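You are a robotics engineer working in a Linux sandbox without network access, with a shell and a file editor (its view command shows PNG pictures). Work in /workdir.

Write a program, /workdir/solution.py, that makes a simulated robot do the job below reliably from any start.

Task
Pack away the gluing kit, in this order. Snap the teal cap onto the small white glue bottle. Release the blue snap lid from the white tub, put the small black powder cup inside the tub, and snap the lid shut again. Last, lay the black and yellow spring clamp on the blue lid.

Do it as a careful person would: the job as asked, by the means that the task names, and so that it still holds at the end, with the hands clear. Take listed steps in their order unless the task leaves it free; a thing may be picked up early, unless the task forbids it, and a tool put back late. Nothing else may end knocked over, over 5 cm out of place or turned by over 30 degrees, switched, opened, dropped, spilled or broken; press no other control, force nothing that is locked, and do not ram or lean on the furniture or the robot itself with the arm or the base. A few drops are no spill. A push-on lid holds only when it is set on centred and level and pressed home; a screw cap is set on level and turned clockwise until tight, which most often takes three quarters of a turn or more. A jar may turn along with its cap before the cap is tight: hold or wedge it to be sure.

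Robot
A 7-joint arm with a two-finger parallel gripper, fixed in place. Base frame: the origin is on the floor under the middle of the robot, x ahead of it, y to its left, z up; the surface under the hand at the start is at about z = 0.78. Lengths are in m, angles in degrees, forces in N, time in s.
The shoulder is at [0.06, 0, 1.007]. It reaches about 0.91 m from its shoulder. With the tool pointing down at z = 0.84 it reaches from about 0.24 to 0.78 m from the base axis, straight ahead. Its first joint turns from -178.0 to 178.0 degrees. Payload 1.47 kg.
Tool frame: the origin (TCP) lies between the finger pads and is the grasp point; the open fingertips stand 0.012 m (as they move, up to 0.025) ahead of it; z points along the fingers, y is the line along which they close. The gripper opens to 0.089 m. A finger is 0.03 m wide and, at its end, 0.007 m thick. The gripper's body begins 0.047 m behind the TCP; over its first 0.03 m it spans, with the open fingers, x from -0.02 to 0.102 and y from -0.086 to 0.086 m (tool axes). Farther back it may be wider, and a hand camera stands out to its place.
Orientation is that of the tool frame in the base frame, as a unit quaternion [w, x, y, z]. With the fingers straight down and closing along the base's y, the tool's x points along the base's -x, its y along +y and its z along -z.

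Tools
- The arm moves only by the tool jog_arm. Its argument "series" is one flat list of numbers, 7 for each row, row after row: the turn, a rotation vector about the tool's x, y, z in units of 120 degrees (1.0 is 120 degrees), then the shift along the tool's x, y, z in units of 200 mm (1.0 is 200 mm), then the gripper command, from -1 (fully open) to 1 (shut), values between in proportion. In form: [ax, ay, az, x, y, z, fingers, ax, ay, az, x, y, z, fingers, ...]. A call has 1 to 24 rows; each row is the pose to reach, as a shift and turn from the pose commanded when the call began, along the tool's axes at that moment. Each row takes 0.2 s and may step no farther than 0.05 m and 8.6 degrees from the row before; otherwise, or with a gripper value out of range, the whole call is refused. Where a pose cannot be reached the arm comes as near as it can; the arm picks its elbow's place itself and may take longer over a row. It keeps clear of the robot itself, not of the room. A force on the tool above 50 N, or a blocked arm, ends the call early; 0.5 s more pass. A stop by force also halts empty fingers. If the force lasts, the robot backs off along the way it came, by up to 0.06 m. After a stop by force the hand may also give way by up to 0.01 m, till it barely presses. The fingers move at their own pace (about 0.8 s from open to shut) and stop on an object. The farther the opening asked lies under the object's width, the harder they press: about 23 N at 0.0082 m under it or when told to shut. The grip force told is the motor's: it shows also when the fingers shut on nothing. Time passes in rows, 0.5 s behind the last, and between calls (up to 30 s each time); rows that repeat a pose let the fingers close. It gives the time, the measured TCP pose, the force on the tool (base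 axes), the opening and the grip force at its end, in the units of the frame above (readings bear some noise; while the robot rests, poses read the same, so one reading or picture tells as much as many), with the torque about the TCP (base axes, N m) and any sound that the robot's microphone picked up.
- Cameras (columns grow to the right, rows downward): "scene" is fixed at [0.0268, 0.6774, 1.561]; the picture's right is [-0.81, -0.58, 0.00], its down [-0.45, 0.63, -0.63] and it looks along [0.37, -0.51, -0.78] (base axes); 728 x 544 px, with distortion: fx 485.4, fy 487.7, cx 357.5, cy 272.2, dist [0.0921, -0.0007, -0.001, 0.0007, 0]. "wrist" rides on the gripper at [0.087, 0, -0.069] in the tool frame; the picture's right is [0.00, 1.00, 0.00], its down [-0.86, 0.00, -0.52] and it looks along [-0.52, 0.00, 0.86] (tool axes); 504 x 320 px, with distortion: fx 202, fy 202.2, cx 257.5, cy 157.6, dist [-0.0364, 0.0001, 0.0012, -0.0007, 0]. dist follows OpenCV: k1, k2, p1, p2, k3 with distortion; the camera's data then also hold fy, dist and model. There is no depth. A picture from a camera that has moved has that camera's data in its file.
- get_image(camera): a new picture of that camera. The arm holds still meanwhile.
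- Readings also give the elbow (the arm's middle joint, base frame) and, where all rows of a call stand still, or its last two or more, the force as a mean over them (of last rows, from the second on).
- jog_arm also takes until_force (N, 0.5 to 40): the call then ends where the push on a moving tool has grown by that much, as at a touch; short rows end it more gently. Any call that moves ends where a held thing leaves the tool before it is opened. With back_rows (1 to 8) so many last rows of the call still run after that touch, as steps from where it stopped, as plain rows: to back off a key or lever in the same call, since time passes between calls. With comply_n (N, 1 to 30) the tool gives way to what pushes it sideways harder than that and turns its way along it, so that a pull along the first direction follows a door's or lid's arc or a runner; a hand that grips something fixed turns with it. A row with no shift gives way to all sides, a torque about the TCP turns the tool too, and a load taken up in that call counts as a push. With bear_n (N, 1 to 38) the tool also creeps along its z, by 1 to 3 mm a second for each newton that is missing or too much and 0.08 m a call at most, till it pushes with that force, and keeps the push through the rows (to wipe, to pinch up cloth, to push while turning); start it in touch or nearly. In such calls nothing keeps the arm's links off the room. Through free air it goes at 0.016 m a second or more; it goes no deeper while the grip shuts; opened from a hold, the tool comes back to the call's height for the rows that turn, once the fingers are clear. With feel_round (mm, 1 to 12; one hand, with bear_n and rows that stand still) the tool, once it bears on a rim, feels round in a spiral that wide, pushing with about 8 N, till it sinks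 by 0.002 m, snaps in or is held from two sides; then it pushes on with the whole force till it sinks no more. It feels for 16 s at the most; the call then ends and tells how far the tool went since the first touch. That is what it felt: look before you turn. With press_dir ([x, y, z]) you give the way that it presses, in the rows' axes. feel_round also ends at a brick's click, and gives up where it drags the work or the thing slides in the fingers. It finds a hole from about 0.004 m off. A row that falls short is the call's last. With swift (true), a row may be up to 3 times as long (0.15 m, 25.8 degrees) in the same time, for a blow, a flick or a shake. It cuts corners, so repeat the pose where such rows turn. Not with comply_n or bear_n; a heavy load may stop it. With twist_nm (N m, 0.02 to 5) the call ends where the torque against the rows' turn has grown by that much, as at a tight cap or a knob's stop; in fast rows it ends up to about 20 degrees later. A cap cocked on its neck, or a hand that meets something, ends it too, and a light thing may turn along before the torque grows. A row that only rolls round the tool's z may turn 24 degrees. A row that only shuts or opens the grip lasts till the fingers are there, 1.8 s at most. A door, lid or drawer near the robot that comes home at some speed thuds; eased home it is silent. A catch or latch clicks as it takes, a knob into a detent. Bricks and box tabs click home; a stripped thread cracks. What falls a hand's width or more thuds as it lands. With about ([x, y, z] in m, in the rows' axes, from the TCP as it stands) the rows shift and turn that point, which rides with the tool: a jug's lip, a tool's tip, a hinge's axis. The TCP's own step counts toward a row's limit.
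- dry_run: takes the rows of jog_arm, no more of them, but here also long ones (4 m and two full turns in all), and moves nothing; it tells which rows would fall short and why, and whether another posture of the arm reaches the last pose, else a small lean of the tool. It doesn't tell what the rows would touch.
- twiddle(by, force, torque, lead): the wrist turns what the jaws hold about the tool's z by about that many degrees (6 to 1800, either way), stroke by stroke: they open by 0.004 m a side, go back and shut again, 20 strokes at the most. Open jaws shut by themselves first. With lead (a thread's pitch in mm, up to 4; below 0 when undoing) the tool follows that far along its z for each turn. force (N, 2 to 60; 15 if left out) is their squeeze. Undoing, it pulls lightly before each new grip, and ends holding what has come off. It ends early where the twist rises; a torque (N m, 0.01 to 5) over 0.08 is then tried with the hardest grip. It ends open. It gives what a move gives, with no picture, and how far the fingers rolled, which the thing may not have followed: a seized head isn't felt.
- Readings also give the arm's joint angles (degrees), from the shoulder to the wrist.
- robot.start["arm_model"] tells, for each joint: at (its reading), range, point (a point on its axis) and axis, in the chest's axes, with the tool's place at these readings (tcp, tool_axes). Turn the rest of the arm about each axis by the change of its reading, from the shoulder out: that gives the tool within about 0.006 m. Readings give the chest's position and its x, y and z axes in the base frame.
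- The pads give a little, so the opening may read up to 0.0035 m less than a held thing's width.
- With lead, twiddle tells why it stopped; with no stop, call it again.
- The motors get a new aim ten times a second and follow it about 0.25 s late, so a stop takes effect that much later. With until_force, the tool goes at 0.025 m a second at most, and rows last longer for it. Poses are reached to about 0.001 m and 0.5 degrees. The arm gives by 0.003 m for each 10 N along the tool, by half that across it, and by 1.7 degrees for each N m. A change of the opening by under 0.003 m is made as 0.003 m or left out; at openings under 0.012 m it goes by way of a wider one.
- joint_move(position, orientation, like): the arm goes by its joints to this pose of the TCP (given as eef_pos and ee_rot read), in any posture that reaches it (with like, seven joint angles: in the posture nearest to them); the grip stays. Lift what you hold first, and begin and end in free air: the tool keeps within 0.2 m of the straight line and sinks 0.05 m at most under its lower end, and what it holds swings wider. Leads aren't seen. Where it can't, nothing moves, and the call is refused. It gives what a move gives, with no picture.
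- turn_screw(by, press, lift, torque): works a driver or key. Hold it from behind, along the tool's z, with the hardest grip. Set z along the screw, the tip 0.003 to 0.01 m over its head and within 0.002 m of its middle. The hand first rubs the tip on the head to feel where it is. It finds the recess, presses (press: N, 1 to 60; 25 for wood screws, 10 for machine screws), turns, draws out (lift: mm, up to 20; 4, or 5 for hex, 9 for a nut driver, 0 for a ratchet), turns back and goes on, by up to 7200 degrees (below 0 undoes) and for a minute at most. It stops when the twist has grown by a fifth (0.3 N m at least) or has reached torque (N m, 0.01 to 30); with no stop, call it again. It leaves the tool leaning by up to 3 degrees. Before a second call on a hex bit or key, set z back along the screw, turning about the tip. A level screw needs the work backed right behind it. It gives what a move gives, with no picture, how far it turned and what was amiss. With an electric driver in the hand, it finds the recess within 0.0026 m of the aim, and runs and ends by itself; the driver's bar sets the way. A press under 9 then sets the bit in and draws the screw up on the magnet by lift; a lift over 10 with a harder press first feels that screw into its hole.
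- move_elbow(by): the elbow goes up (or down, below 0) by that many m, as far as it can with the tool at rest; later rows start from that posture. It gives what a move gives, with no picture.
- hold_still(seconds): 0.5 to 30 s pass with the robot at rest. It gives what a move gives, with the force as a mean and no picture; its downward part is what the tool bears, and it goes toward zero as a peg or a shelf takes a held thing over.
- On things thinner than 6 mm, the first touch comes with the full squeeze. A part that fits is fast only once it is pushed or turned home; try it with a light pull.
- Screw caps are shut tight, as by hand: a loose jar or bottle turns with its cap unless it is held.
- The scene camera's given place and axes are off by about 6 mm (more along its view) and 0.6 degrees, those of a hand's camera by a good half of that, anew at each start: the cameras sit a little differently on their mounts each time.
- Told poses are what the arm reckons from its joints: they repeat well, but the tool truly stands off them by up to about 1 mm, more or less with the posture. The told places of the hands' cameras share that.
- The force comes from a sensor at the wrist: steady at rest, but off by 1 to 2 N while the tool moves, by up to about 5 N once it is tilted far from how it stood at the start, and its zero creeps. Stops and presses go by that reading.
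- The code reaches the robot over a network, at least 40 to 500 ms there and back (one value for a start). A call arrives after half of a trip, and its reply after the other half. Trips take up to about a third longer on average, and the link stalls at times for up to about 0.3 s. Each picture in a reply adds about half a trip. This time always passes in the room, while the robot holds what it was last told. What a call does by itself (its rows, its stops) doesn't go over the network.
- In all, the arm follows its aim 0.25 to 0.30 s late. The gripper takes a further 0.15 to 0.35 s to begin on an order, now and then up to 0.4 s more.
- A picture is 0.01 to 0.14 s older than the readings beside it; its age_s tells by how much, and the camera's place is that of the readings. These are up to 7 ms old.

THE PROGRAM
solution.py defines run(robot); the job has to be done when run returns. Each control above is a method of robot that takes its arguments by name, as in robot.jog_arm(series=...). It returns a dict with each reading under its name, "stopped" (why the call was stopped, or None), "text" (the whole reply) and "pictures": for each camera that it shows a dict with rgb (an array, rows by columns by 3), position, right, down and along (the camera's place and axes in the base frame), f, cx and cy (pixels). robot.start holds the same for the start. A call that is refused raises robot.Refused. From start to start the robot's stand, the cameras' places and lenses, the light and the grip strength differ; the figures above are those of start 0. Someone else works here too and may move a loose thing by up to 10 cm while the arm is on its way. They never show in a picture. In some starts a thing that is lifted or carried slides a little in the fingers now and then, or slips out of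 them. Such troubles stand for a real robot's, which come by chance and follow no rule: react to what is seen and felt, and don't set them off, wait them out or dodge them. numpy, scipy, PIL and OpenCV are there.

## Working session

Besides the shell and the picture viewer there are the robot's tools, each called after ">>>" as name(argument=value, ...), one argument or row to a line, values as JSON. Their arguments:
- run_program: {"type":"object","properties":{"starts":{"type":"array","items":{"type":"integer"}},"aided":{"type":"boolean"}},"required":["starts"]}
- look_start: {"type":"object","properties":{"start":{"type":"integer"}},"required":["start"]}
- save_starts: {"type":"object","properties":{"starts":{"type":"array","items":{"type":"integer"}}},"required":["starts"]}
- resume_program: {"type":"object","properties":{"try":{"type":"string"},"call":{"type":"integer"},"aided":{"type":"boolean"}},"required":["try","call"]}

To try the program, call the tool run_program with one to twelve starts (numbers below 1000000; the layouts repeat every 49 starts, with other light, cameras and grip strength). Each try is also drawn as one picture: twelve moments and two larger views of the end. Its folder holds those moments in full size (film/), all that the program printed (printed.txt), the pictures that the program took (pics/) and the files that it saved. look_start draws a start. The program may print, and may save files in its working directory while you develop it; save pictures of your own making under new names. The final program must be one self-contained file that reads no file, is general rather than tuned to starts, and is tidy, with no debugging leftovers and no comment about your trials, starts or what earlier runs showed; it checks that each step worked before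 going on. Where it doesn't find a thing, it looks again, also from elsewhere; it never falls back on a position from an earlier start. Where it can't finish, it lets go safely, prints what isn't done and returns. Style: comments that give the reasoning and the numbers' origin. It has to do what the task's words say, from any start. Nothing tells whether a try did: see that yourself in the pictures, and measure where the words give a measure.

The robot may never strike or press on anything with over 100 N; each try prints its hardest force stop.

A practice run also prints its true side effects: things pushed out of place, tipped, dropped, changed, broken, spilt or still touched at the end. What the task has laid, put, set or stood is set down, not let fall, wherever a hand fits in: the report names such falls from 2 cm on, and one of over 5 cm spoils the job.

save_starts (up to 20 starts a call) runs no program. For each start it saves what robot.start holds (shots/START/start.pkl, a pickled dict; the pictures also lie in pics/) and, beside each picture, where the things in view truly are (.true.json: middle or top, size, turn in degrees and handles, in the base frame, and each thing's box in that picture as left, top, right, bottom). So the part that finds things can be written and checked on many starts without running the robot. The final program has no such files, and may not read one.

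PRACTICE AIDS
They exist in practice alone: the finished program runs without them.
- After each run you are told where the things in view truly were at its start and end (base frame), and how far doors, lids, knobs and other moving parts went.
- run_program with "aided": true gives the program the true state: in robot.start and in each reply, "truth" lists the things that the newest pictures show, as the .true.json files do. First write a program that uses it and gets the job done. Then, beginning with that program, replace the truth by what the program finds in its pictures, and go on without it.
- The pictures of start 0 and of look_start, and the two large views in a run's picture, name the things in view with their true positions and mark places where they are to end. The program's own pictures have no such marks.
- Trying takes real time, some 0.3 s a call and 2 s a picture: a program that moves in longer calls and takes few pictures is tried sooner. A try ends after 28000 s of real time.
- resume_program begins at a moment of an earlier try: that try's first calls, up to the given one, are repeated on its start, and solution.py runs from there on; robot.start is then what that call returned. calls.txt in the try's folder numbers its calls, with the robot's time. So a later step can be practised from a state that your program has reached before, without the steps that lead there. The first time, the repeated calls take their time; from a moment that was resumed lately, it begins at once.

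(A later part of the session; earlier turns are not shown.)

```bash
cd /workdir && for s in 48 40; do echo == $s; d=runs/058_start$s; grep -v " leave \|confirm" $d/log.txt | cut -c1-210 | sed -n '/^DROP/,$p' | head -$((s==48?75:30)); done
```

```text
== 48
DROP in shut_tub off 61 -> {'centre': [0.408, 0.27, 0.824], 'yaw': -28.0, 'tilt': 67}
 300.1 #159   ! approach Slip('test drop') p [0.4135 0.3009 0.1097] yaw 249(209) pitch 3.9 w 0.0827 f 0
Setback: test drop
 306.7 #164   search blue lid v39 score 0.73 [ 0.411  0.265  0.82  -0.957 -0.658  0.   ] err [ 3.3 -5.   1. ] tilt 67 1.1s
 312.3 #168   search blue lid v41 score 0.72 [ 0.411  0.265  0.82  -0.957 -0.659  0.   ] err [ 3.2 -5.2  1.4] tilt 67 1.1s
 331.7 #178 approach blue lid err [ 3.1 -6.2  1.5] tilt 67 | p [0.411  0.265  0.0651] yaw 305(268) pitch -0.1 w 0.0896 f 1
 335.2 #180 grip 0.083 -> w 0.0896 f 16.3
 336.7 #181 SOUND ['stopped in row 4: the held thing left the tool; the commanded pose is now the measured one'] stopped in row 4: the held thing left the tool; the commanded pose is now the measured one
Setback: the held thing slipped out of the fingers
 354.3 #189   search blue lid v44 score 0.74 [ 0.42   0.268  0.822 -1.056 -0.594  0.   ] err [ 2.7 -6.   2.1] tilt 70 1.1s
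 359.4 #193   search blue lid v46 score 0.73 [ 0.42   0.268  0.822 -1.056 -0.592  0.   ] err [ 2.6 -5.9  2.3] tilt 70 1.2s
 374.8 #200 approach blue lid err [ 2.4 -6.9  2.3] tilt 69 | p [0.4196 0.269  0.0661] yaw 299(262) pitch -0.1 w 0.0888 f 0
 377.8 #202 grip 0.083 -> w 0.0888 f 17.0
 379.6 #204 check_grip blue lid seat [-0.7 -0.4 23.1] pitch -69.4 err [ 2.1 -6.   3. ] tilt 69
 389.1 #210 parking_stance (array([0.3964672 , 0.35656368, 0.85934457]), np.float64(225.0), np.float64(0.0))
 402.4 #215   ! touch Setback('the edge of the lid is not at the height it should be') p [0.3969 0.3571 0.0536] yaw 225(178) pitch -0.3 w 0.0883 f 16
Setback: the edge of the lid is not at the height it should be
 415.9 #222 grip 0.089 -> w 0.0888 f 0.1
 425.6 #228   search blue lid v50 score 0.71 [ 0.42   0.268  0.82  -0.993 -0.554  0.   ] err [ 2.7 -6.1  1.2] tilt 66 1.1s
 430.9 #232   search blue lid v52 score 0.74 [ 0.42   0.268  0.82  -0.994 -0.552  0.   ] err [ 2.7 -6.   1.2] tilt 66 1.2s
 446.6 #239 approach blue lid err [ 2.7 -5.9  1.6] tilt 66 | p [0.4198 0.2681 0.0651] yaw 299(262) pitch 0.2 w 0.0888 f 0
 449.6 #241 grip 0.083 -> w 0.0883 f 16.0
 451.3 #243 check_grip blue lid seat [ 0.2 -0.1 24. ] pitch -64.9 err [ 2.2 -6.1  1.6] tilt 66
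 463.0 #250 parking_stance (array([0.39336251, 0.35375512, 0.858838  ]), np.float64(225.0), np.float64(0.0))
 475.0 #254   ! touch Setback('the edge of the lid is not at the height it should be') p [0.3932 0.354  0.0526] yaw 225(178) pitch 0.2 w 0.0881 f 16
Setback: the edge of the lid is not at the height it should be
 488.4 #261 grip 0.089 -> w 0.0888 f 0.0
 497.7 #267   search blue lid v56 score 0.74 [ 0.415  0.266  0.822 -0.985 -0.72   0.   ] err [ 3.2 -4.7  2.5] tilt 70 1.0s
 503.1 #271   search blue lid v58 score 0.71 [ 0.415  0.266  0.821 -0.986 -0.718  0.   ] err [ 3.  -4.9  2. ] tilt 70 1.0s
 518.3 #278 approach blue lid err [ 3.  -5.9  2.5] tilt 70 | p [0.4144 0.2675 0.0662] yaw 306(269) pitch -0.1 w 0.0892 f 1
 521.9 #280 grip 0.083 -> w 0.0892 f 16.6
 523.6 #282 check_grip blue lid seat [-1.5 -0.1 24. ] pitch -69.9 err [ 3.2 -5.6  2.4] tilt 70
Setback: the hand met something on its way
 548.0 #293 grip 0.089 -> w 0.0888 f 0.0
 567.9 #302   search blue lid v62 score 0.74 [ 0.414  0.266  0.82  -0.939 -0.7    0.   ] err [ 3.5 -4.8  1.5] tilt 67 0.7s
 572.6 #306   search blue lid v64 score 0.74 [ 0.415  0.266  0.82  -0.937 -0.698  0.   ] err [ 3.7 -4.6  1.3] tilt 67 0.7s
 589.2 #314 approach blue lid err [ 3.5 -4.7  1.5] tilt 67 | p [0.4138 0.2663 0.0655] yaw 306(269) pitch -0.2 w 0.0892 f 0
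 592.8 #316 grip 0.083 -> w 0.0892 f 15.6
 594.6 #318 check_grip blue lid seat [-0.6  0.7 24.4] pitch -67.2 err [ 3.7 -4.7  1.9] tilt 67
 604.3 #324 parking_stance (array([0.39448549, 0.35607312, 0.85996058]), np.float64(225.0), np.float64(0.0))
 616.1 #328   ! touch Setback('the edge of the lid is not at the height it should be') p [0.3941 0.356  0.0543] yaw 225(178) pitch -0.1 w 0.0832 f 0
Setback: the edge of the lid is not at the height it should be
 629.2 #334 grip 0.089 -> w 0.0888 f 0.1
 639.2 #340   search blue lid v68 score 0.73 [ 0.346  0.308  0.782 -0.007 -0.013  0.   ] err [-33.3  23.4 -43.4] tilt 122 0.5s
 644.0 #344   search blue lid v70 score 0.78 [ 0.345  0.308  0.781 -0.015  0.012  0.   ] err [-33.6  23.3 -44. ] tilt 122 0.5s
 649.1 #348   search blue lid v72 score 0.78 [ 0.346  0.308  0.781 -0.011  0.012  0.   ] err [-33.4  23.4 -44.1] tilt 122 0.5s
 661.0 #354 approach blue lid err [-33.4  23.3 -44.3] tilt 122 | p [0.3456 0.3087 0.05  ] yaw 225(178) pitch 0.1 w 0.0000 f 22
 664.2 #355 feel False at 0.0058
 670.6 #360   search blue lid v75 score 0.78 [ 0.345  0.308  0.781 -0.013  0.014  0.   ] err [-33.5  23.3 -44.3] tilt 122 0.5s
 687.0 #367 approach blue lid err [-0.6  3.4 -0.1] tilt 180 | p [0.3456 0.3316 0.0144] yaw 270(221) pitch -0.0 w 0.0888 f 0
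 690.2 #369 grip 0.083 -> w 0.0820 f 10.6
 690.2 #370   depth 32.7 true 34.0 rel -9.9
Setback: the lid doesn't sit deep enough in the jaws
 693.9 #372 grip 0.089 -> w 0.0888 f 0.1
 702.8 #378   search blue lid v79 score 0.77 [ 0.346  0.298  0.781 -0.012  0.025  0.   ] err [ 0.3 -0.5  1. ] tilt 180 0.5s
 707.6 #382   search blue lid v81 score 0.79 [ 0.346  0.298  0.781 -0.017  0.026  0.   ] err [ 0.4 -0.5  0.6] tilt 180 0.5s
 718.1 #387 approach blue lid err [ 0.4 -0.6  0.7] tilt 180 | p [0.3459 0.2974 0.0498] yaw 236(189) pitch 0.1 w 0.0000 f 22
 721.3 #388 feel False at 0.0060
 727.7 #393   search blue lid v84 score 0.79 [ 0.346  0.297  0.781 -0.01   0.018  0.   ] err [ 0.4 -0.5  1. ] tilt 180 0.6s
 744.7 #400 approach blue lid err [-0.8  0.5  0.2] tilt 180 | p [0.3415 0.3203 0.0142] yaw 281(233) pitch 0.2 w 0.0888 f 1
 747.7 #402 grip 0.083 -> w 0.0883 f 16.3
 747.7 #403   depth 23.3 true 23.9 rel 1.4
 750.8 #405 check_grip blue lid seat [-23.2   0.9  13.7] pitch 0.4 err [1.  0.7 0.4] tilt 180
 754.2 #408 parking_stance (array([0.40124692, 0.32547701, 0.86371463]), np.float64(156.81240689323403), np.float64(-80.0))
 765.5 #412 touch the edge of the lid off 6.9 mm
 770.4 #414 bear_down p [0.3672 0.3396 0.0725] yaw 157(109) pitch -80.1 w 0.0868 f 16 F [2.1 0.2 2.7] lid {'centre': [0.381, 0.335, 0.824], 'yaw': 43.0, 'tilt': 64}
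 774.2 #416 grip 0.089 -> w 0.0888 f 0.1
 784.9 #422   search blue lid v90 score 0.83 [ 0.356  0.345  0.779  0.01  -0.001  0.   ] err [ 0.1 -0.9 -0.6] tilt 0 0.6s
 795.5 #427 approach blue lid err [ 0.1 -0.9 -0.5] tilt 0 | p [0.3559 0.345  0.0494] yaw 236(186) pitch 0.0 w 0.0000 f 23
 799.9 #429 feel True at 0.0093
 806.8 #434   search blue lid v93 score 0.84 [0.357 0.346 0.779 0.006 0.004 0.   ] err [ 0.8 -1.3 -0.9] tilt 0 0.6s
 824.1 #441 approach blue lid err [-1.4  1.7 -1.7] tilt 0 | p [0.3436 0.3645 0.0148] yaw 303(251) pitch 0.1 w 0.0888 f 0
 827.2 #443 grip 0.083 -> w 0.0827 f 0.1
 827.2 #444   depth 33.8 true 32.5 rel 6.5
Setback: the lid doesn't sit deep enough in the jaws
== 40
DROP in open_tub off 38 -> {'centre': [0.386, 0.27, 0.82], 'yaw': 2.0, 'tilt': 55}
Setback: test drop
 218.7 #126   search blue lid v31 score 0.81 [ 0.389  0.266  0.818 -0.738 -0.607  0.   ] err [ 3.2 -4.   3. ] tilt 55 1.1s
 223.1 #130   search blue lid v33 score 0.81 [ 0.389  0.266  0.818 -0.737 -0.605  0.   ] err [ 3.1 -3.8  2.9] tilt 55 1.2s
 241.0 #140 approach blue lid err [ 3.  -3.8  3. ] tilt 55 | p [0.3905 0.2641 0.0619] yaw 309(271) pitch -0.1 w 0.0887 f 0
 243.8 #142 grip 0.083 -> w 0.0893 f 18.4
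 245.5 #144 check_grip blue lid seat [ 2.7  0.3 24.7] pitch -54.4 err [ 3.3 -4.   3.3] tilt 55
 252.9 #147 SOUND ['stopped in row 4: the held thing left the tool; the commanded pose is now the measured one'] stopped in row 4: the held thing left the tool; the commanded pose is now the measured one
 252.9 #147   ! feel Slip('the held thing slipped out of the fingers') p [0.389  0.2635 0.1094] yaw 219(180) pitch -0.3 w 0.0788 f 0
Setback: the held thing slipped out of the fingers
 257.6 #152   search blue lid v37 score 0.79 [ 0.403  0.255  0.822 -1.027 -0.601  0.   ] err [ 3.2 -5.2  3.4] tilt 69 1.1s
 262.0 #156   search blue lid v39 score 0.79 [ 0.403  0.255  0.823 -1.033 -0.603  0.   ] err [ 3.2 -5.1  3.9] tilt 69 1.1s
 277.4 #164 approach blue lid err [ 3.1 -5.1  3.9] tilt 69 | p [0.403  0.2556 0.0661] yaw 300(263) pitch -0.1 w 0.0893 f 0
 280.1 #166 grip 0.083 -> w 0.0893 f 17.5
 281.7 #168 check_grip blue lid seat [-0.6 -0.4 23.9] pitch -68.4 err [ 3.  -5.3  4.1] tilt 69
 288.9 #171 SOUND ['stopped in row 5: the held thing left the tool; the commanded pose is now the measured one'] stopped in row 5: the held thing left the tool; the commanded pose is now the measured one
 288.9 #171   ! feel Slip('the held thing slipped out of the fingers') p [0.4026 0.2555 0.1132] yaw 217(180) pitch -0.0 w 0.0763 f 0
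Setback: the held thing slipped out of the fingers
 293.5 #176   search blue lid v43 score 0.79 [ 0.365  0.32   0.783 -0.02   0.01   0.   ] err [  6.1   5.7 -28.1] tilt 135 0.8s
 297.9 #180   search blue lid v45 score 0.77 [ 0.365  0.32   0.782 -0.011  0.021  0.   ] err [  6.3   6.1 -28.5] tilt 135 0.8s
 302.5 #184   search blue lid v47 score 0.78 [ 0.365  0.32   0.782 -0.014  0.029  0.   ] err [  6.1   5.9 -28.6] tilt 135 0.7s
 312.1 #189 approach blue lid err [  6.2   5.9 -28.8] tilt 135 | p [0.3654 0.3205 0.049 ] yaw 236(190) pitch 0.1 w 0.0000 f 16
 315.0 #190 feel False at 0.0066
 320.5 #195   search blue lid v50 score 0.77 [ 0.365  0.32   0.783 -0.016  0.017  0.   ] err [  6.2   6.  -28.4] tilt 135 0.7s
 335.5 #202 approach blue lid err [0.2 3.1 1.8] tilt 180 | p [0.3705 0.3425 0.0148] yaw 259(211) pitch -0.0 w 0.0884 f 0
 338.2 #204 grip 0.083 -> w 0.0884 f 18.1
 338.2 #205   depth 25.5 true 26.3 rel -6.4
 340.9 #207 check_grip blue lid seat [-25.5   0.7  14. ] pitch -0.2 err [0.4 0.7 2.1] tilt 179
 343.3 #210 parking_stance (array([0.34732995, 0.31859149, 0.86737783]), np.float64(161.39496111512088), np.float64(-80.0))
 353.5 #214 touch the edge of the lid off 2.1 mm
```

```bash
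cd /workdir && ls && wc -l src/*.py && cat src/a_arm.py
```

```text
build.sh
data.py
dev.py
last.sh
lib0.py
mkexp.py
mont.py
mounts.pkl
moved.py
pics
runs
shots
solution.py
src
src_bak_046
start0
sum.sh
t10.py
t11.py
t12.py
t13.py
t14.py
t15.py
t16.py
t2.py
t20.py
t21.py
t22.py
t3.py
t4.py
t5.py
t6.py
t7.py
t8.py
t9.py
t_cal.py
tab.py
  265 src/a_arm.py
  139 src/aided.py
  106 src/arm.py
  324 src/b_see.py
  570 src/c_job.py
  169 src/see.py
   90 src/z_dev.py
 1663 total
"""Pack away the gluing kit: cap the bottle, shut the powder cup in the tub, lay the clamp on the lid.

Things are found by fitting the outlines of their shapes to the edges in the hand camera's
pictures, and each is looked at again from close by just before the hand goes for it. Every
way down is guarded by the force sensor. A step counts as done when picture, touch or sound
says so; otherwise the hand lets go safely and the step begins anew with a fresh look.

Lengths are in m and angles in degrees, shapes in mm. A thing's pose is six numbers: the middle
of its underside in the base frame, and a rotation vector in radians.
"""
from collections import namedtuple
from contextlib import suppress
from itertools import permutations

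import cv2
import numpy as np
from scipy.optimize import least_squares
from scipy.spatial import cKDTree
from scipy.spatial.transform import Rotation

UP = np.array([0.0, 0.0, 1.0])
STILL = np.zeros(3)
DOWNWARD = np.diag([-1.0, 1.0, -1.0])       # the tool's axes with the fingers straight down

# From the robot's description.
WIDE = 0.089                        # the gripper's full opening
SHOULDER = np.array([0.06, 0.0])
ROUGH_TABLE = 0.78                  # good enough for the first look; a touch then gives the height


class Setback(Exception):
    """A step didn't go as it should, and may be tried again."""


class Slip(Setback):
    """The held thing has left the fingers."""


# ---------------------------------------------------------------------------------- geometry

def heading(yaw):
    return np.array([np.cos(np.radians(yaw)), np.sin(np.radians(yaw)), 0.0])


def bearing(way):
    return np.degrees(np.arctan2(way[1], way[0]))


def azimuth(p):
    return bearing(p[:2] - SHOULDER)


def at(p, z):
    return np.array([p[0], p[1], z])


def apart(p, q):
    """The distance between two places, seen from above."""
    return np.linalg.norm(p[:2] - q[:2])


def attitude(yaw, pitch=0.0, roll=0.0):
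    """The tool's axes. At pitch 0 the fingers point down and close across the heading, along
    which the camera looks from behind them. A pitch below 0 swings the camera up."""
    return Rotation.from_euler("yxz", [-pitch, roll, yaw], degrees=True).as_matrix() @ DOWNWARD


def upright(p, yaw=0.0):
    return np.array([*p[:3], 0.0, 0.0, np.radians(yaw)])


def posed(points, pose):
    return Rotation.from_rotvec(pose[3:6]).apply(points) + pose[:3]


def axes_of(pose):
    return Rotation.from_rotvec(pose[3:6]).as_matrix()


def tilt_of(pose):
    return np.degrees(np.arccos(min(1, axes_of(pose)[2, 2])))


def uphill(pose):
    """The bearing in which a tilted thing's underside rises."""
    return bearing(-axes_of(pose)[:, 2])


def reframed(pose, axes, origin):
    """A pose given in the frame with these axes and this origin, as seen from outside it."""
    return np.array([*(axes @ pose[:3] + origin), *Rotation.from_matrix(axes @ axes_of(pose)).as_rotvec()])


# ----------------------------------------------------------------------------------- the arm

def drawn_in(p):
    """A place, brought toward the shoulder as far as the downward hand needs to reach it. The
    arm's two long links make 0.649 m and are level with the TCP at z = 0.76; the wrist adds
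    0.076 m, of which 0.011 m is kept in hand."""
    reach = np.sqrt(0.649 ** 2 - (p[2] - 0.76) ** 2) + 0.065
    return p - heading(azimuth(p)) * max(0, apart(p, SHOULDER) - reach)


def tip_length(width):
    """How far the fingertips stand ahead of the TCP: they swing forward as they close."""
    return np.interp(width, [0, 0.04, 0.06, 0.08, WIDE], [0.024, 0.023, 0.0205, 0.0145, 0.012])


def hand_blocks(width):
    """Convex blocks (tool frame) that cover what the camera sees of fingers, links and palm."""
    half, tip = width / 2, tip_length(width)
    finger = [(half, tip), (half + 0.008, tip), (half + 0.018, tip - 0.04), (half, tip - 0.05)]
    links = [(half + 0.005, tip - 0.036), (half + 0.02, tip - 0.036), (0.08, -0.055), (half * 0.3, -0.055)]
    palm = [(x, y, z) for x in (0, 0.032) for y in (-0.05, 0.05) for z in (-0.047, -0.07)]
    return [np.array(palm)] + [np.array([(x, side * y, z) for y, z in block for x in (-0.016, 0.016)])
                               for block in (finger, links) for side in (-1, 1)]


def hand_balls(width):
    """Balls (tool x, y, z and radius) that cover fingers, links, camera, palm and wrist."""
    half = width / 2
    jaws = [(0, side * (half + out), z, radius) for side in (-1, 1)
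            for out, z, radius in ((0.004, 0.004, 0.016), (0.012, -0.02, 0.02), (0.022, -0.055, 0.024))]
    return np.array(jaws + [(0.087, 0, -0.072, 0.028), (0, 0, -0.1, 0.055), (0, 0, -0.16, 0.05),
                            (0, 0, -0.22, 0.06), (0, 0, -0.28, 0.075)])


class Arm:
    """Moves in the base frame on top of the robot's tool-relative rows."""

    def __init__(self, robot):
        self.robot = robot
        self.opening = WIDE
        self.sound = None               # the last "pop" or "snap" that was heard
        self.read(robot.start)

    def read(self, reply):
        self.p = np.array(reply["eef_pos"])
        self.axes = Rotation.from_quat(np.roll(reply["ee_rot"], -1)).as_matrix()
        self.width, self.squeeze = reply["grip_width"], reply["grasp_force"]
        self.force = np.array(reply["wrist_force"])
        back, self.roll, yaw = Rotation.from_matrix(self.axes @ DOWNWARD).as_euler("yxz", degrees=True)
        self.yaw, self.pitch = self.unwound(yaw, self.p), -back
        for line in reply["text"].splitlines():
            if line.startswith("heard"):
                self.sound = max(("pop", "snap"), key=line.rfind) if "pop" in line or "snap" in line else self.sound

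    @staticmethod
    def unwound(yaw, p):
        """The last joint has its stop where the hand faces away from the shoulder, so yaws
        are counted from there and never turn across it."""
        return azimuth(p) + (yaw - azimuth(p)) % 360

    def in_hand(self, pose):
        return reframed(pose, self.axes.T, -self.axes.T @ self.p)

    def pinching(self):
        """The motor's force shows also when the fingers have shut on nothing."""
        return self.squeeze > 8 and self.width > 0.005

    def series(self, rows):
        fingers = np.clip(1 - 2 * self.opening / WIDE, -1, 1)
        return [float(x) for turn, shift in rows
                for x in (*self.axes.T @ turn / 120, *self.axes.T @ shift / 0.2, fingers)]

    def jog(self, rows, **options):
        """Run rows of (turn, shift) in base axes. Tells whether a touch ended them as asked."""
        reply = self.robot.jog_arm(series=self.series(rows), **options)
        self.read(reply)
        if reply["stopped"] and "left the tool" in reply["stopped"]:
            raise Slip("the held thing slipped out of the fingers")
        if reply["stopped"] and "until_force" not in options:
            raise Setback("the arm was stopped: " + reply["stopped"])
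        return bool(reply["stopped"])

    def course(self, p, yaw, pitch, step):
        """Stances (x, y, z, yaw, pitch, roll) along a straight line, each within a row's limits.
        Any roll, as a move that fell short may leave, is undone on the way."""
        start = np.array([*self.p, self.yaw, self.pitch, self.roll])
        way = np.array([*p, self.unwound(yaw, p), pitch, 0]) - start
        count = int(np.ceil(max(1, np.linalg.norm(way[:3]) / step, (np.hypot(*way[3:5]) + abs(way[5])) / 7.5)))
        return start + way * np.arange(1, count + 1)[:, None] / count

    def row_to(self, stance):
        turn = Rotation.from_matrix(attitude(*stance[3:]) @ self.axes.T).as_rotvec(degrees=True)
        return turn, stance[:3] - self.p

    def reaches(self, p, yaw, pitch):
        stances = self.course(p, yaw, pitch, 0.04)
        rows = [self.row_to(stance) for stance in stances[::-3][::-1]]
        return "fall short" not in self.robot.dry_run(series=self.series(rows))["text"]

    def move(self, p, yaw=None, pitch=None, step=0.04, within=0.003, **options):
        """Go straight to a pose, correcting up to twice for what the joints' play leaves over.
        Tells whether a touch ended the move."""
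        yaw, pitch = self.yaw if yaw is None else yaw, self.pitch if pitch is None else pitch
        arrivals = 0
        while arrivals < 3:
            stances = self.course(p, yaw, pitch, step)
            rows = [self.row_to(stance) for stance in stances[:22]]
            if self.jog(rows + rows[-1:], **options):       # the repeated row lets the arm settle
                return True
            turn, shift = self.row_to(stances[:22][-1])
            if np.linalg.norm(shift) > 0.03 or np.linalg.norm(turn) > 8:
                raise Setback("the arm can't reach the place")
            if len(stances) <= 22:
                arrivals += 1
                if np.linalg.norm(shift) < within:
                    break
        return False

    def rise(self, z, **options):
        if z > self.p[2] + 0.004:
            self.move(drawn_in(at(self.p, z)), **options)

    def swing(self, p, yaw):
        """Go by the joints into the plain elbow-up posture, from wherever the wrist is wound."""
        posture = [azimuth(p), 0, 0, 100, 0, 85, 180 - (yaw - azimuth(p)) % 360]
        quaternion = np.roll(Rotation.from_matrix(attitude(yaw)).as_quat(), 1)
        self.read(self.robot.joint_move(position=[float(x) for x in p], like=[float(x) for x in posture],
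                                        orientation=[float(x) for x in quaternion]))

    def feel(self, p, yaw=None, pitch=None, force=2.5, step=0.004):
        """Creep toward a pose and tell whether something was met on the way. The sensor errs
        by up to 2 N in motion, so a stop counts only once a firmer try gets no farther. What
        gives way softly shows in the force that is left at rest."""
        way, unloaded, stopped_at = p - self.p, self.force, None
        while self.move(p, yaw, pitch, step, within=0.001, until_force=force):
            if stopped_at is not None and np.linalg.norm(self.p - stopped_at) < 0.003:
                return True
            stopped_at, force = self.p, force + 0.5
        return (unloaded - self.force) @ way > 1.5 * np.linalg.norm(way)

    def slide(self, p, yaw=None, pitch=None, **care):
        """Go to a pose along a way that ought to be free."""
        if self.feel(p, yaw, pitch, **care) and np.linalg.norm(self.p - p) > 0.004:
            raise Setback("the hand met something on its way")

    def grip(self, opening):
        """Set the fingers; the still rows after it show whether the grip lasts."""
        self.opening = opening
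        for count in (1, 3):
            self.read(self.robot.jog_arm(series=self.series([(STILL, STILL)] * count)))

    def press(self):
        """Push down harder step by step until something snaps. Push fits take 5 to 35 N. The
        arm bends sideways under load, which would tip the work, so each step steers back, and
        that steering is undone as the push eases."""
        start, steered = self.p, np.zeros(3)
        for force in range(6, 39, 4):
            if self.sound == "snap":
                break
            back = at(start - self.p, 0)
            steered += back
            self.jog([(STILL, back)] * 5, bear_n=force)
        self.jog([(STILL, -steered * min(1, row / 5)) for row in range(1, 10)], bear_n=1)

    def bear_down(self, rows, force, **options):
        self.jog(rows, bear_n=force, press_dir=[float(x) for x in self.axes.T @ -UP], **options)

    def lever(self, degrees, force):
        """Raise the back of the hand about the upper corner of the fingertips, in half degrees,
        while bearing straight down so that the work stays on the table."""
        turns = np.linspace(0, degrees, max(5, 2 * degrees + 1))[1:]
        self.bear_down([(-self.axes[:, 1] * turn, STILL) for turn in turns], force, about=[0.012, 0, 0.011])
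```

```bash
cd /workdir && cat src/b_see.py
```

```text
# -------------------------------------------------------------------------------- the things

def turned(*profiles):
    """The convex parts of a round thing as point clouds, from profiles of (radius, height)."""
    angles = np.linspace(0, 2 * np.pi, 48, endpoint=False)
    return [np.array([(r * np.cos(a), r * np.sin(a), z) for r, z in profile for a in angles]) / 1000
            for profile in profiles]


def slabs(*plans, low=4, high=22):
    """Convex parts with upright sides, from their plans (x, y), each with its mirror image."""
    return [np.array([(x, side * y, z) for x, y in plan for z in (low, high)]) / 1000
            for plan in plans for side in ((1, -1) if min(y for _, y in plan) > 0 else (1,))]


# How a change of colour from outside a thing to inside it tells of its edge.
def bluer(change):
    return change[..., 2] - change[..., 0]


def yellower(change):
    return change[..., 1] - change[..., 2]


def darker(change):
    return -change[..., 0]


def unlike(change):
    return np.linalg.norm(change, axis=-1)


class Thing:
    """parts: the shapes whose outline is fitted, measured in close pictures; rest: what else
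    takes up room. levels: the heights above the table where it may rest. colour: what the parts
    must show, if anything. least: the score that a fit needs; true fits get 0.6 to 0.9, or
    from 0.45 on where a white thing stands on light wood, and chance fits stay under 0.4."""

    def __init__(self, name, parts, contrast, colour=None, levels=(0,), least=0.45, rest=(), slack=(0, 0, 0, 0)):
        self.name, self.parts, self.contrast, self.colour = name, parts, contrast, colour
        self.levels, self.least = levels, least
        self.body = parts + list(rest)
        self.slack = (0.01, 0.01, *slack)       # how far a fit may move each number of a guessed pose
        # Corners, the middles of the edges and inner points stand for it where room is reckoned.
        points = np.vstack([(part + other) / 2 for part in self.body for other in (part, np.roll(part, 2, 0), part.mean(0))])
        self.cloud = np.unique((points / 0.006).round(), axis=0) * 0.006


# Heights above the table, as felt with the fingertips.
CAP_SEAT, CAP_TOP = 0.067, 0.0954       # the cap's mouth and top, while it sits loose on the bottle
LID_SEAT, LID_TOP = 0.063, 0.073        # the underside and top of the shut lid
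LID_LOOSE = 0.0012                      # what it stands higher until it is pressed home
TUB_FLOOR = 0.009                       # the top of the powder in the tub
LID_RADIUS = 0.045

CAP = Thing("teal cap", turned([(5.7, 0), (4.6, 26), (3.1, 27.5)]), darker, "teal", (0, CAP_SEAT))
BOTTLE = Thing("glue bottle", turned([(13.2, 0), (14.2, 1.5), (14.2, 44), (12.6, 50), (8, 55)],
                                     [(8, 54), (8, 63.7), (4, 65.7)], [(3.8, 65.7), (1.1, 84.8)]), unlike, least=0.38)
LID = Thing("blue lid", turned([(44.9, 1), (44.9, 8.3), (43.4, 10)]), bluer, "blue", (LID_SEAT, 0), slack=(0.004, 0.05, 0.05, 0))
TUB = Thing("white tub", turned([(37.9, 0), (42.3, 68.5)]), unlike, least=0.42)
CUP = Thing("powder cup", turned([(29.8, 0), (32, 32)]), darker)
# The clamp's x points from its handles to its jaws. Its parts are the yellow sleeves and pads.
CLAMP = Thing("spring clamp", slabs([(-72, 34), (-72, 44), (-30, 42), (-30, 31)], [(58, -7.5), (58, 7.5), (76, 7.5), (76, -7.5)]),
              yellower, "yellow", (0, LID_TOP), least=0.35, slack=(0, 0, 0, 0.1),
              rest=slabs([(-72, 31), (-72, 45), (5, 28), (5, 11)], [(-8, -28), (-8, 28), (45, 27), (66, 13), (66, -13), (45, -27)]))


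# ------------------------------------------------------------------------------------ seeing

def ramp(value, none, full):
    return np.clip((value - none) / (full - none), 0, 1)


def sample(image, pixels):
    """An image's values between its pixels; 0 outside it."""
    flat = pixels.reshape(-1, pixels.shape[-2], 2).astype(np.float32)
    return cv2.remap(image, flat, None, cv2.INTER_LINEAR).reshape(pixels.shape[:-1] + image.shape[2:])


class View:
    """An undistorted picture with its camera. mount is the camera's shift and turn from where it
    is said to be; all views of one camera share it, and so gain by a later calibration."""

    def __init__(self, picture, mount):
        self.mount = mount
        self.origin = np.array(picture["position"])
        self.axes = np.array([picture[name] for name in ("right", "down", "along")])
        self.focus = np.array([picture["f"], picture["fy"]])
        self.middle = np.array([picture["cx"], picture["cy"]])
        lens = np.array([[picture["f"], 0, picture["cx"]], [0, picture["fy"], picture["cy"]], [0, 0, 1]])
        rgb = cv2.undistort(picture["rgb"].astype(np.float32), lens, np.array(picture["dist"]))
        self.rgb = cv2.GaussianBlur(rgb, (0, 0), 0.6)
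        self.open = np.zeros(rgb.shape[:2], np.float32)     # 1 where the picture can be used
        self.open[3:-3, 3:-3] = 1
        # The edges' direction as a doubled angle, so that dark-to-light and light-to-dark agree.
        # Its length nears 1 above 5 grey levels a pixel, which wood grain and noise stay under.
        across, down = (cv2.Sobel(self.rgb, cv2.CV_32F, *order) / 8 for order in ((1, 0), (0, 1)))
        energy = (across ** 2 + down ** 2).sum(2, keepdims=True) + 5.0 ** 2
        self.edge = np.dstack([(across ** 2 - down ** 2).sum(2), 2 * (across * down).sum(2)]) / energy
        # Colours as log ratios, which brightness doesn't change; a cast shifts them by some 0.08.
        red, green, blue = np.log(self.rgb + 10).transpose(2, 0, 1)
        self.colour = dict(blue=ramp(blue - red, 0.05, 0.25) * ramp(blue - green, 0, 0.06),
                           teal=ramp(green - red, 0, 0.2) * ramp(blue - green, 0.14, 0.06) * ramp(blue - green, -0.4, -0.3),
                           yellow=ramp(green - blue, 0.35, 0.55) * ramp(red - green, 0.3, 0.2))

    def camera(self):
        """The camera's true axes (as rows) and place."""
        axes = Rotation.from_rotvec(self.mount[3:]).as_matrix() @ self.axes
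        return axes, self.origin + self.mount[:3] @ axes

    def project(self, points):
        axes, origin = self.camera()
        local = (points - origin) @ axes.T
        return self.middle + self.focus * local[..., :2] / np.maximum(local[..., 2:], 0.005)

    def on_level(self, pixels, z):
        axes, origin = self.camera()
        rays = (pixels - self.middle) / self.focus @ axes[:2] + axes[2]
        return origin + rays * ((z - origin[2]) / np.minimum(rays[:, 2], -0.05))[:, None]

    def hide(self, points, margin):
        hull = cv2.convexHull(np.clip(self.project(points), -5000, 5000).round().astype(np.int32))
        cv2.fillConvexPoly(self.open, hull, 0)
        cv2.polylines(self.open, [hull], True, 0, 2 * margin)

    def spots(self, colour, count):
        """The middles of the largest patches of a colour."""
        _, _, stats, middles = cv2.connectedComponentsWithStats((self.colour[colour] * self.open > 0.5).astype(np.uint8))
        areas = stats[1:, cv2.CC_STAT_AREA]
        return middles[1:][[i for i in np.argsort(-areas)[:count] if areas[i] > 12]]

    def outline(self, parts, pose, count):
        """Evenly spread points on a thing's outline and halfway in from them (both in its own
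        frame), and the outline's outward normals in the picture."""
        rims = []
        for part in parts:
            pixels = self.project(posed(part, pose))
            corners = cv2.convexHull(pixels.astype(np.float32), returnPoints=False)[:, 0]
            sides = np.roll(pixels[corners], -1, 0) - pixels[corners]
            lengths = np.linalg.norm(sides, axis=1) + 1e-9
            normals = sides[:, ::-1] * [1, -1] / lengths[:, None]
            rims.append((part[corners], lengths, normals, (pixels[corners] * normals).sum(1)))
        spacing = sum(rim[1].sum() for rim in rims) / count
        found = []
        for part, rim in zip(parts, rims):
            corners, lengths, normals, _ = rim
            ends = np.cumsum(lengths)
            way = np.arange(0, ends[-1], spacing)
            side = np.searchsorted(ends, way)
            share = ((ends[side] - way) / lengths[side])[:, None]
            points = corners[side] * share + np.roll(corners, -1, 0)[side] * (1 - share)
            outside = np.ones(len(points), bool)
            for other in rims:
                if other is not rim:
                    outside &= (self.project(posed(points, pose)) @ other[2].T - other[3]).max(1) > 0.5
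            found.append(np.hstack([points, (points + part.mean(0)) / 2, normals[side]])[outside])
        return np.hsplit(np.vstack(found), [3, 6])

    def likeness(self, thing, pose, shifts):
        """For each shift of the pose: the share of the outline that has an edge along it, the
        share of the inside that has the thing's colour, and the share that is in sight."""
        if np.any(np.abs(self.project(pose[:3]) - self.middle) > self.middle + 60):
            return np.zeros((3, len(shifts)))
        points, inner, normals = self.outline(thing.parts, pose, 60)
        pixels = self.project(posed(points, pose) + shifts[:, None])
        seen = sample(self.open, pixels)
        doubled = np.stack([normals[:, 0] ** 2 - normals[:, 1] ** 2, 2 * normals[:, 0] * normals[:, 1]], 1)
        edged = (sample(self.edge, pixels) * doubled).sum(2)
        tinted = sample(self.colour[thing.colour], self.project(posed(inner, pose) + shifts[:, None])) if thing.colour else 1
        return np.array([edged * seen, tinted * seen, seen]).mean(2)

    def confirms(self, thing, pose):
        """Whether a thing's outline is there, and fits no better anywhere within 20 mm. Colour
        is left out, since glare may take it from one side."""
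        shifts = np.mgrid[-13:14, -13:14, :1].reshape(3, -1).T * 0.0015
        edged, _, seen = self.likeness(thing, pose, np.vstack([STILL, shifts]))
        fit = edged / (seen + 0.15)
        return edged[0] > 0.25 * seen[0] and fit[0] > 0.75 * fit.max()

    def edges(self, thing, pose, reach):
        """Outline points, their normals, and the edges found within reach (pixels) of them."""
        points, _, normals = self.outline(thing.parts, pose, 90)
        pixels = self.project(posed(points, pose))
        steps = np.arange(-reach - 1, reach + 1.1, 0.5)
        lines = pixels[:, None] + steps[:, None] * normals[:, None]
        colours = sample(self.rgb, lines)
        slope = thing.contrast(colours[:, :-2] - colours[:, 2:]) * (sample(self.open, lines[:, 1:-1]) > 0.5)
        before, peak, after = slope[:, :-2], slope[:, 1:-1], slope[:, 2:]
        strength = np.where((peak >= before) & (peak > after) & (before * after > 0) & (peak > 5), peak, 0)
        # A faint edge close by beats a strong one farther off. A parabola gives the exact place.
        best = np.arange(len(points)), np.argmax(np.sqrt(strength) * np.exp(-0.5 * (steps[2:-2] / reach) ** 2), 1)
        offset = steps[best[1] + 2] + 0.25 * (after - before)[best] / np.maximum((2 * peak - before - after)[best], 1e-3)
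        good = (strength[best] > 0) & (sample(self.open, pixels[None])[0] > 0.5)
        return points[good], normals[good], (pixels + offset[:, None] * normals)[good]


def scores(views, thing, pose, shifts=STILL[None]):
    """How well all views together bear a pose out, from 0 to 1. What is barely in sight counts
    for little, and a good third of the inside has to show the thing's colour."""
    edged, tinted, seen = sum(view.likeness(thing, pose, shifts) for view in views)
    return edged / (seen + 0.15) * ramp(tinted / (seen + 1e-6), 0.05, 0.35)


def refine(views, thing, pose, slack, mount_slack=(0,) * 6, reaches=(4, 3, 2)):
    """Move a pose until its outline lies on the edges. slack says by how much each of its six
    numbers may be off; with mount_slack the camera's mount is corrected along with it."""
    mount = views[0].mount
    spread = np.array([*slack, *mount_slack])
    free = spread > 0
    prior = np.array([*pose, *mount])
    state, values = prior.copy(), np.zeros(free.sum())

    def cost(values, matches, noise):
        state[free] = prior[free] + values * spread[free]
        mount[:] = state[6:]
        miss = np.concatenate([((view.project(posed(points, state)) - pixels) * normals).sum(1)
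                               for view, (points, normals, pixels) in zip(views, matches)]) / noise
        # Cauchy's loss, so that edges of shadows and print don't pull.
        return np.concatenate([np.sign(miss) * np.sqrt(np.log1p(miss ** 2)), values * 1.5])

    for reach in reaches:
        matches = [view.edges(thing, state, reach) for view in views]
        values = least_squares(cost, values, args=(matches, reach / 4), ftol=1e-4).x
        cost(values, matches, 1)
    return state[:6]


def sweep(views, thing, pose, radius):
    """Slide a pose over its level in steps of 1.5 pixels; the best (score, pose) of each patch."""
    step = 1.5 * min(np.linalg.norm(view.origin - pose[:3]) / view.focus[0] for view in views)
    shifts = np.mgrid[-8:8, -8:8, :1].reshape(3, -1).T * step
    patches = np.mgrid[-30:31, -30:31, :1].reshape(3, -1).T * step * 16
    found = []
    for patch in patches[np.linalg.norm(patches, axis=1) < radius + 8 * step]:
        there = pose + [*patch, 0, 0, 0]
        score = scores(views, thing, there, shifts)
        found.append((score.max(), there + [*shifts[score.argmax()], 0, 0, 0]))
    return found


def nudged(views, thing, pose):
    """The best (score, pose) within 6 mm of a guess."""
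    shifts = np.mgrid[-3:4, -3:4, :1].reshape(3, -1).T * 0.002
    score = scores(views, thing, pose, shifts)
    return score.max(), pose + [*shifts[score.argmax()], 0, 0, 0]


def clamp_guesses(views, z):
    """Poses of the clamp on a level, from pairs of yellow spots that lie as two of its parts do."""
    marks = [part.mean(0) for part in CLAMP.parts]
    found = []
    for view in views:
        for a, b in permutations(view.on_level(view.spots("yellow", 8), z + 0.015), 2):
            for mark_a, mark_b in ((marks[0], marks[1]), (marks[0], marks[2]), (marks[1], marks[2])):
                if abs(apart(a, b) - apart(mark_a, mark_b)) < 0.012:
                    pose = upright(STILL, bearing(b - a) - bearing(mark_b - mark_a))
                    pose[:3] = at((a + b) / 2 - posed((mark_a + mark_b) / 2, pose), z)
                    found.append(nudged(views, CLAMP, pose))
    return found


def tilted_lid_guesses(views, table):
    """Poses around the largest blue spot of each view: askew on the tub's rim, where one side
    stands a skirt's depth higher, or with one edge on the table."""
    rests = [(10, LID_TOP)] + [(tilt, LID_RADIUS * np.sin(np.radians(tilt)) + 0.003) for tilt in (12, 25, 40, 52, 64, 76)]
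    found = []
    for view in views:
        for tilt, height in rests:
            for middle in view.on_level(view.spots("blue", 1), table + height):
                for yaw in range(0, 360, 20):
                    pose = np.array([*STILL, *heading(yaw) * np.radians(tilt)])
                    pose[:3] = middle - posed([0, 0, 0.005], pose)
                    found.append(nudged(views, LID, pose))
    return found


def best_fit(views, thing, guesses):
    """Refine the most promising guesses; the best (score, pose), or (0, None)."""
    poses = [refine(views, thing, pose, thing.slack) for score, pose in sorted(guesses, key=lambda guess: -guess[0])[:5] if score > 0.1]
    return max(((scores(views, thing, pose)[0], pose) for pose in poses), key=lambda fit: fit[0], default=(0, None))


def search(views, thing, near, radius):
    """The best (score, pose) of a thing around a place on the table, in each way it may rest."""
    if thing is CLAMP:
        return best_fit(views, thing, [guess for level in thing.levels for guess in clamp_guesses(views, near[2] + level)])
    few = views[::2] if len(views) > 2 else views
    guesses = [guess for level in thing.levels for guess in sweep(few, thing, upright(near + UP * level), radius)]
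    fit = best_fit(views, thing, guesses)
    if thing is CAP and fit[0] < 0.6:       # it may lie on its side, its axis 5.5 mm up
        lying = [np.array([*(near + UP * 0.0055), *heading(yaw) * np.radians(92)]) for yaw in range(0, 360, 15)]
        fit = best_fit(views, thing, guesses + [guess for pose in lying for guess in sweep(few, thing, pose, radius)])
    if thing is LID and fit[0] < 0.7:       # it may have fallen askew
        fit = max(fit, best_fit(views, thing, tilted_lid_guesses(few, near[2])), key=lambda fit: fit[0])
    return fit


def relief(views, table):
    """Points in space on the sharp edges of a row of overlapping views. For each height in turn
    the neighbours are laid over a view; an edge is at the height where both of them match it."""
    greys = [np.log(view.rgb.mean(2) + 10) for view in views]
    details = [grey - cv2.GaussianBlur(grey, (0, 0), 3) for grey in greys]
    heights = table + np.arange(-0.04, 0.2, 0.004)
    square = np.float32([[150, 60], [350, 60], [350, 200], [150, 200]])
    points = []
    for i, view in list(enumerate(views))[1:-1]:
        rows, columns = np.nonzero((np.linalg.norm(view.edge, axis=2) > 0.7) & (cv2.erode(view.open, np.ones((9, 9))) > 0))
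        misfit = np.zeros((len(heights), len(rows)))
        for level, z in enumerate(heights):
            for j in (i - 1, i + 1):
                warp = cv2.getPerspectiveTransform(views[j].project(view.on_level(square, z)).astype(np.float32), square)
                laid = cv2.warpPerspective(details[j] * views[j].open, warp, view.open.shape[::-1])
                differ, total = (cv2.blur(image, (9, 9))[rows, columns] for image in
                                 (np.abs(details[i] - laid), np.abs(details[i]) + np.abs(laid)))
                misfit[level] += differ / (total + 1e-3) / 2        # 0 if alike, about 0.7 by chance
        best = misfit.argmin(0)
        rival = np.where(np.abs(heights[:, None] - heights[best]) > 0.015, misfit, 1).min(0)
        sure = (misfit.min(0) < np.minimum(0.35, 0.75 * rival)) & (best > 0) & (best < len(heights) - 1)
        points.append(view.on_level(np.stack([columns, rows], 1)[sure], heights[best[sure]]))
    points = np.vstack(points)
    crowded = cKDTree(points).query_ball_point(points, 0.012, return_length=True) > 12      # lone points are mismatches
    return np.unique((points[crowded] / 0.006).round(), axis=0) * 0.006
```

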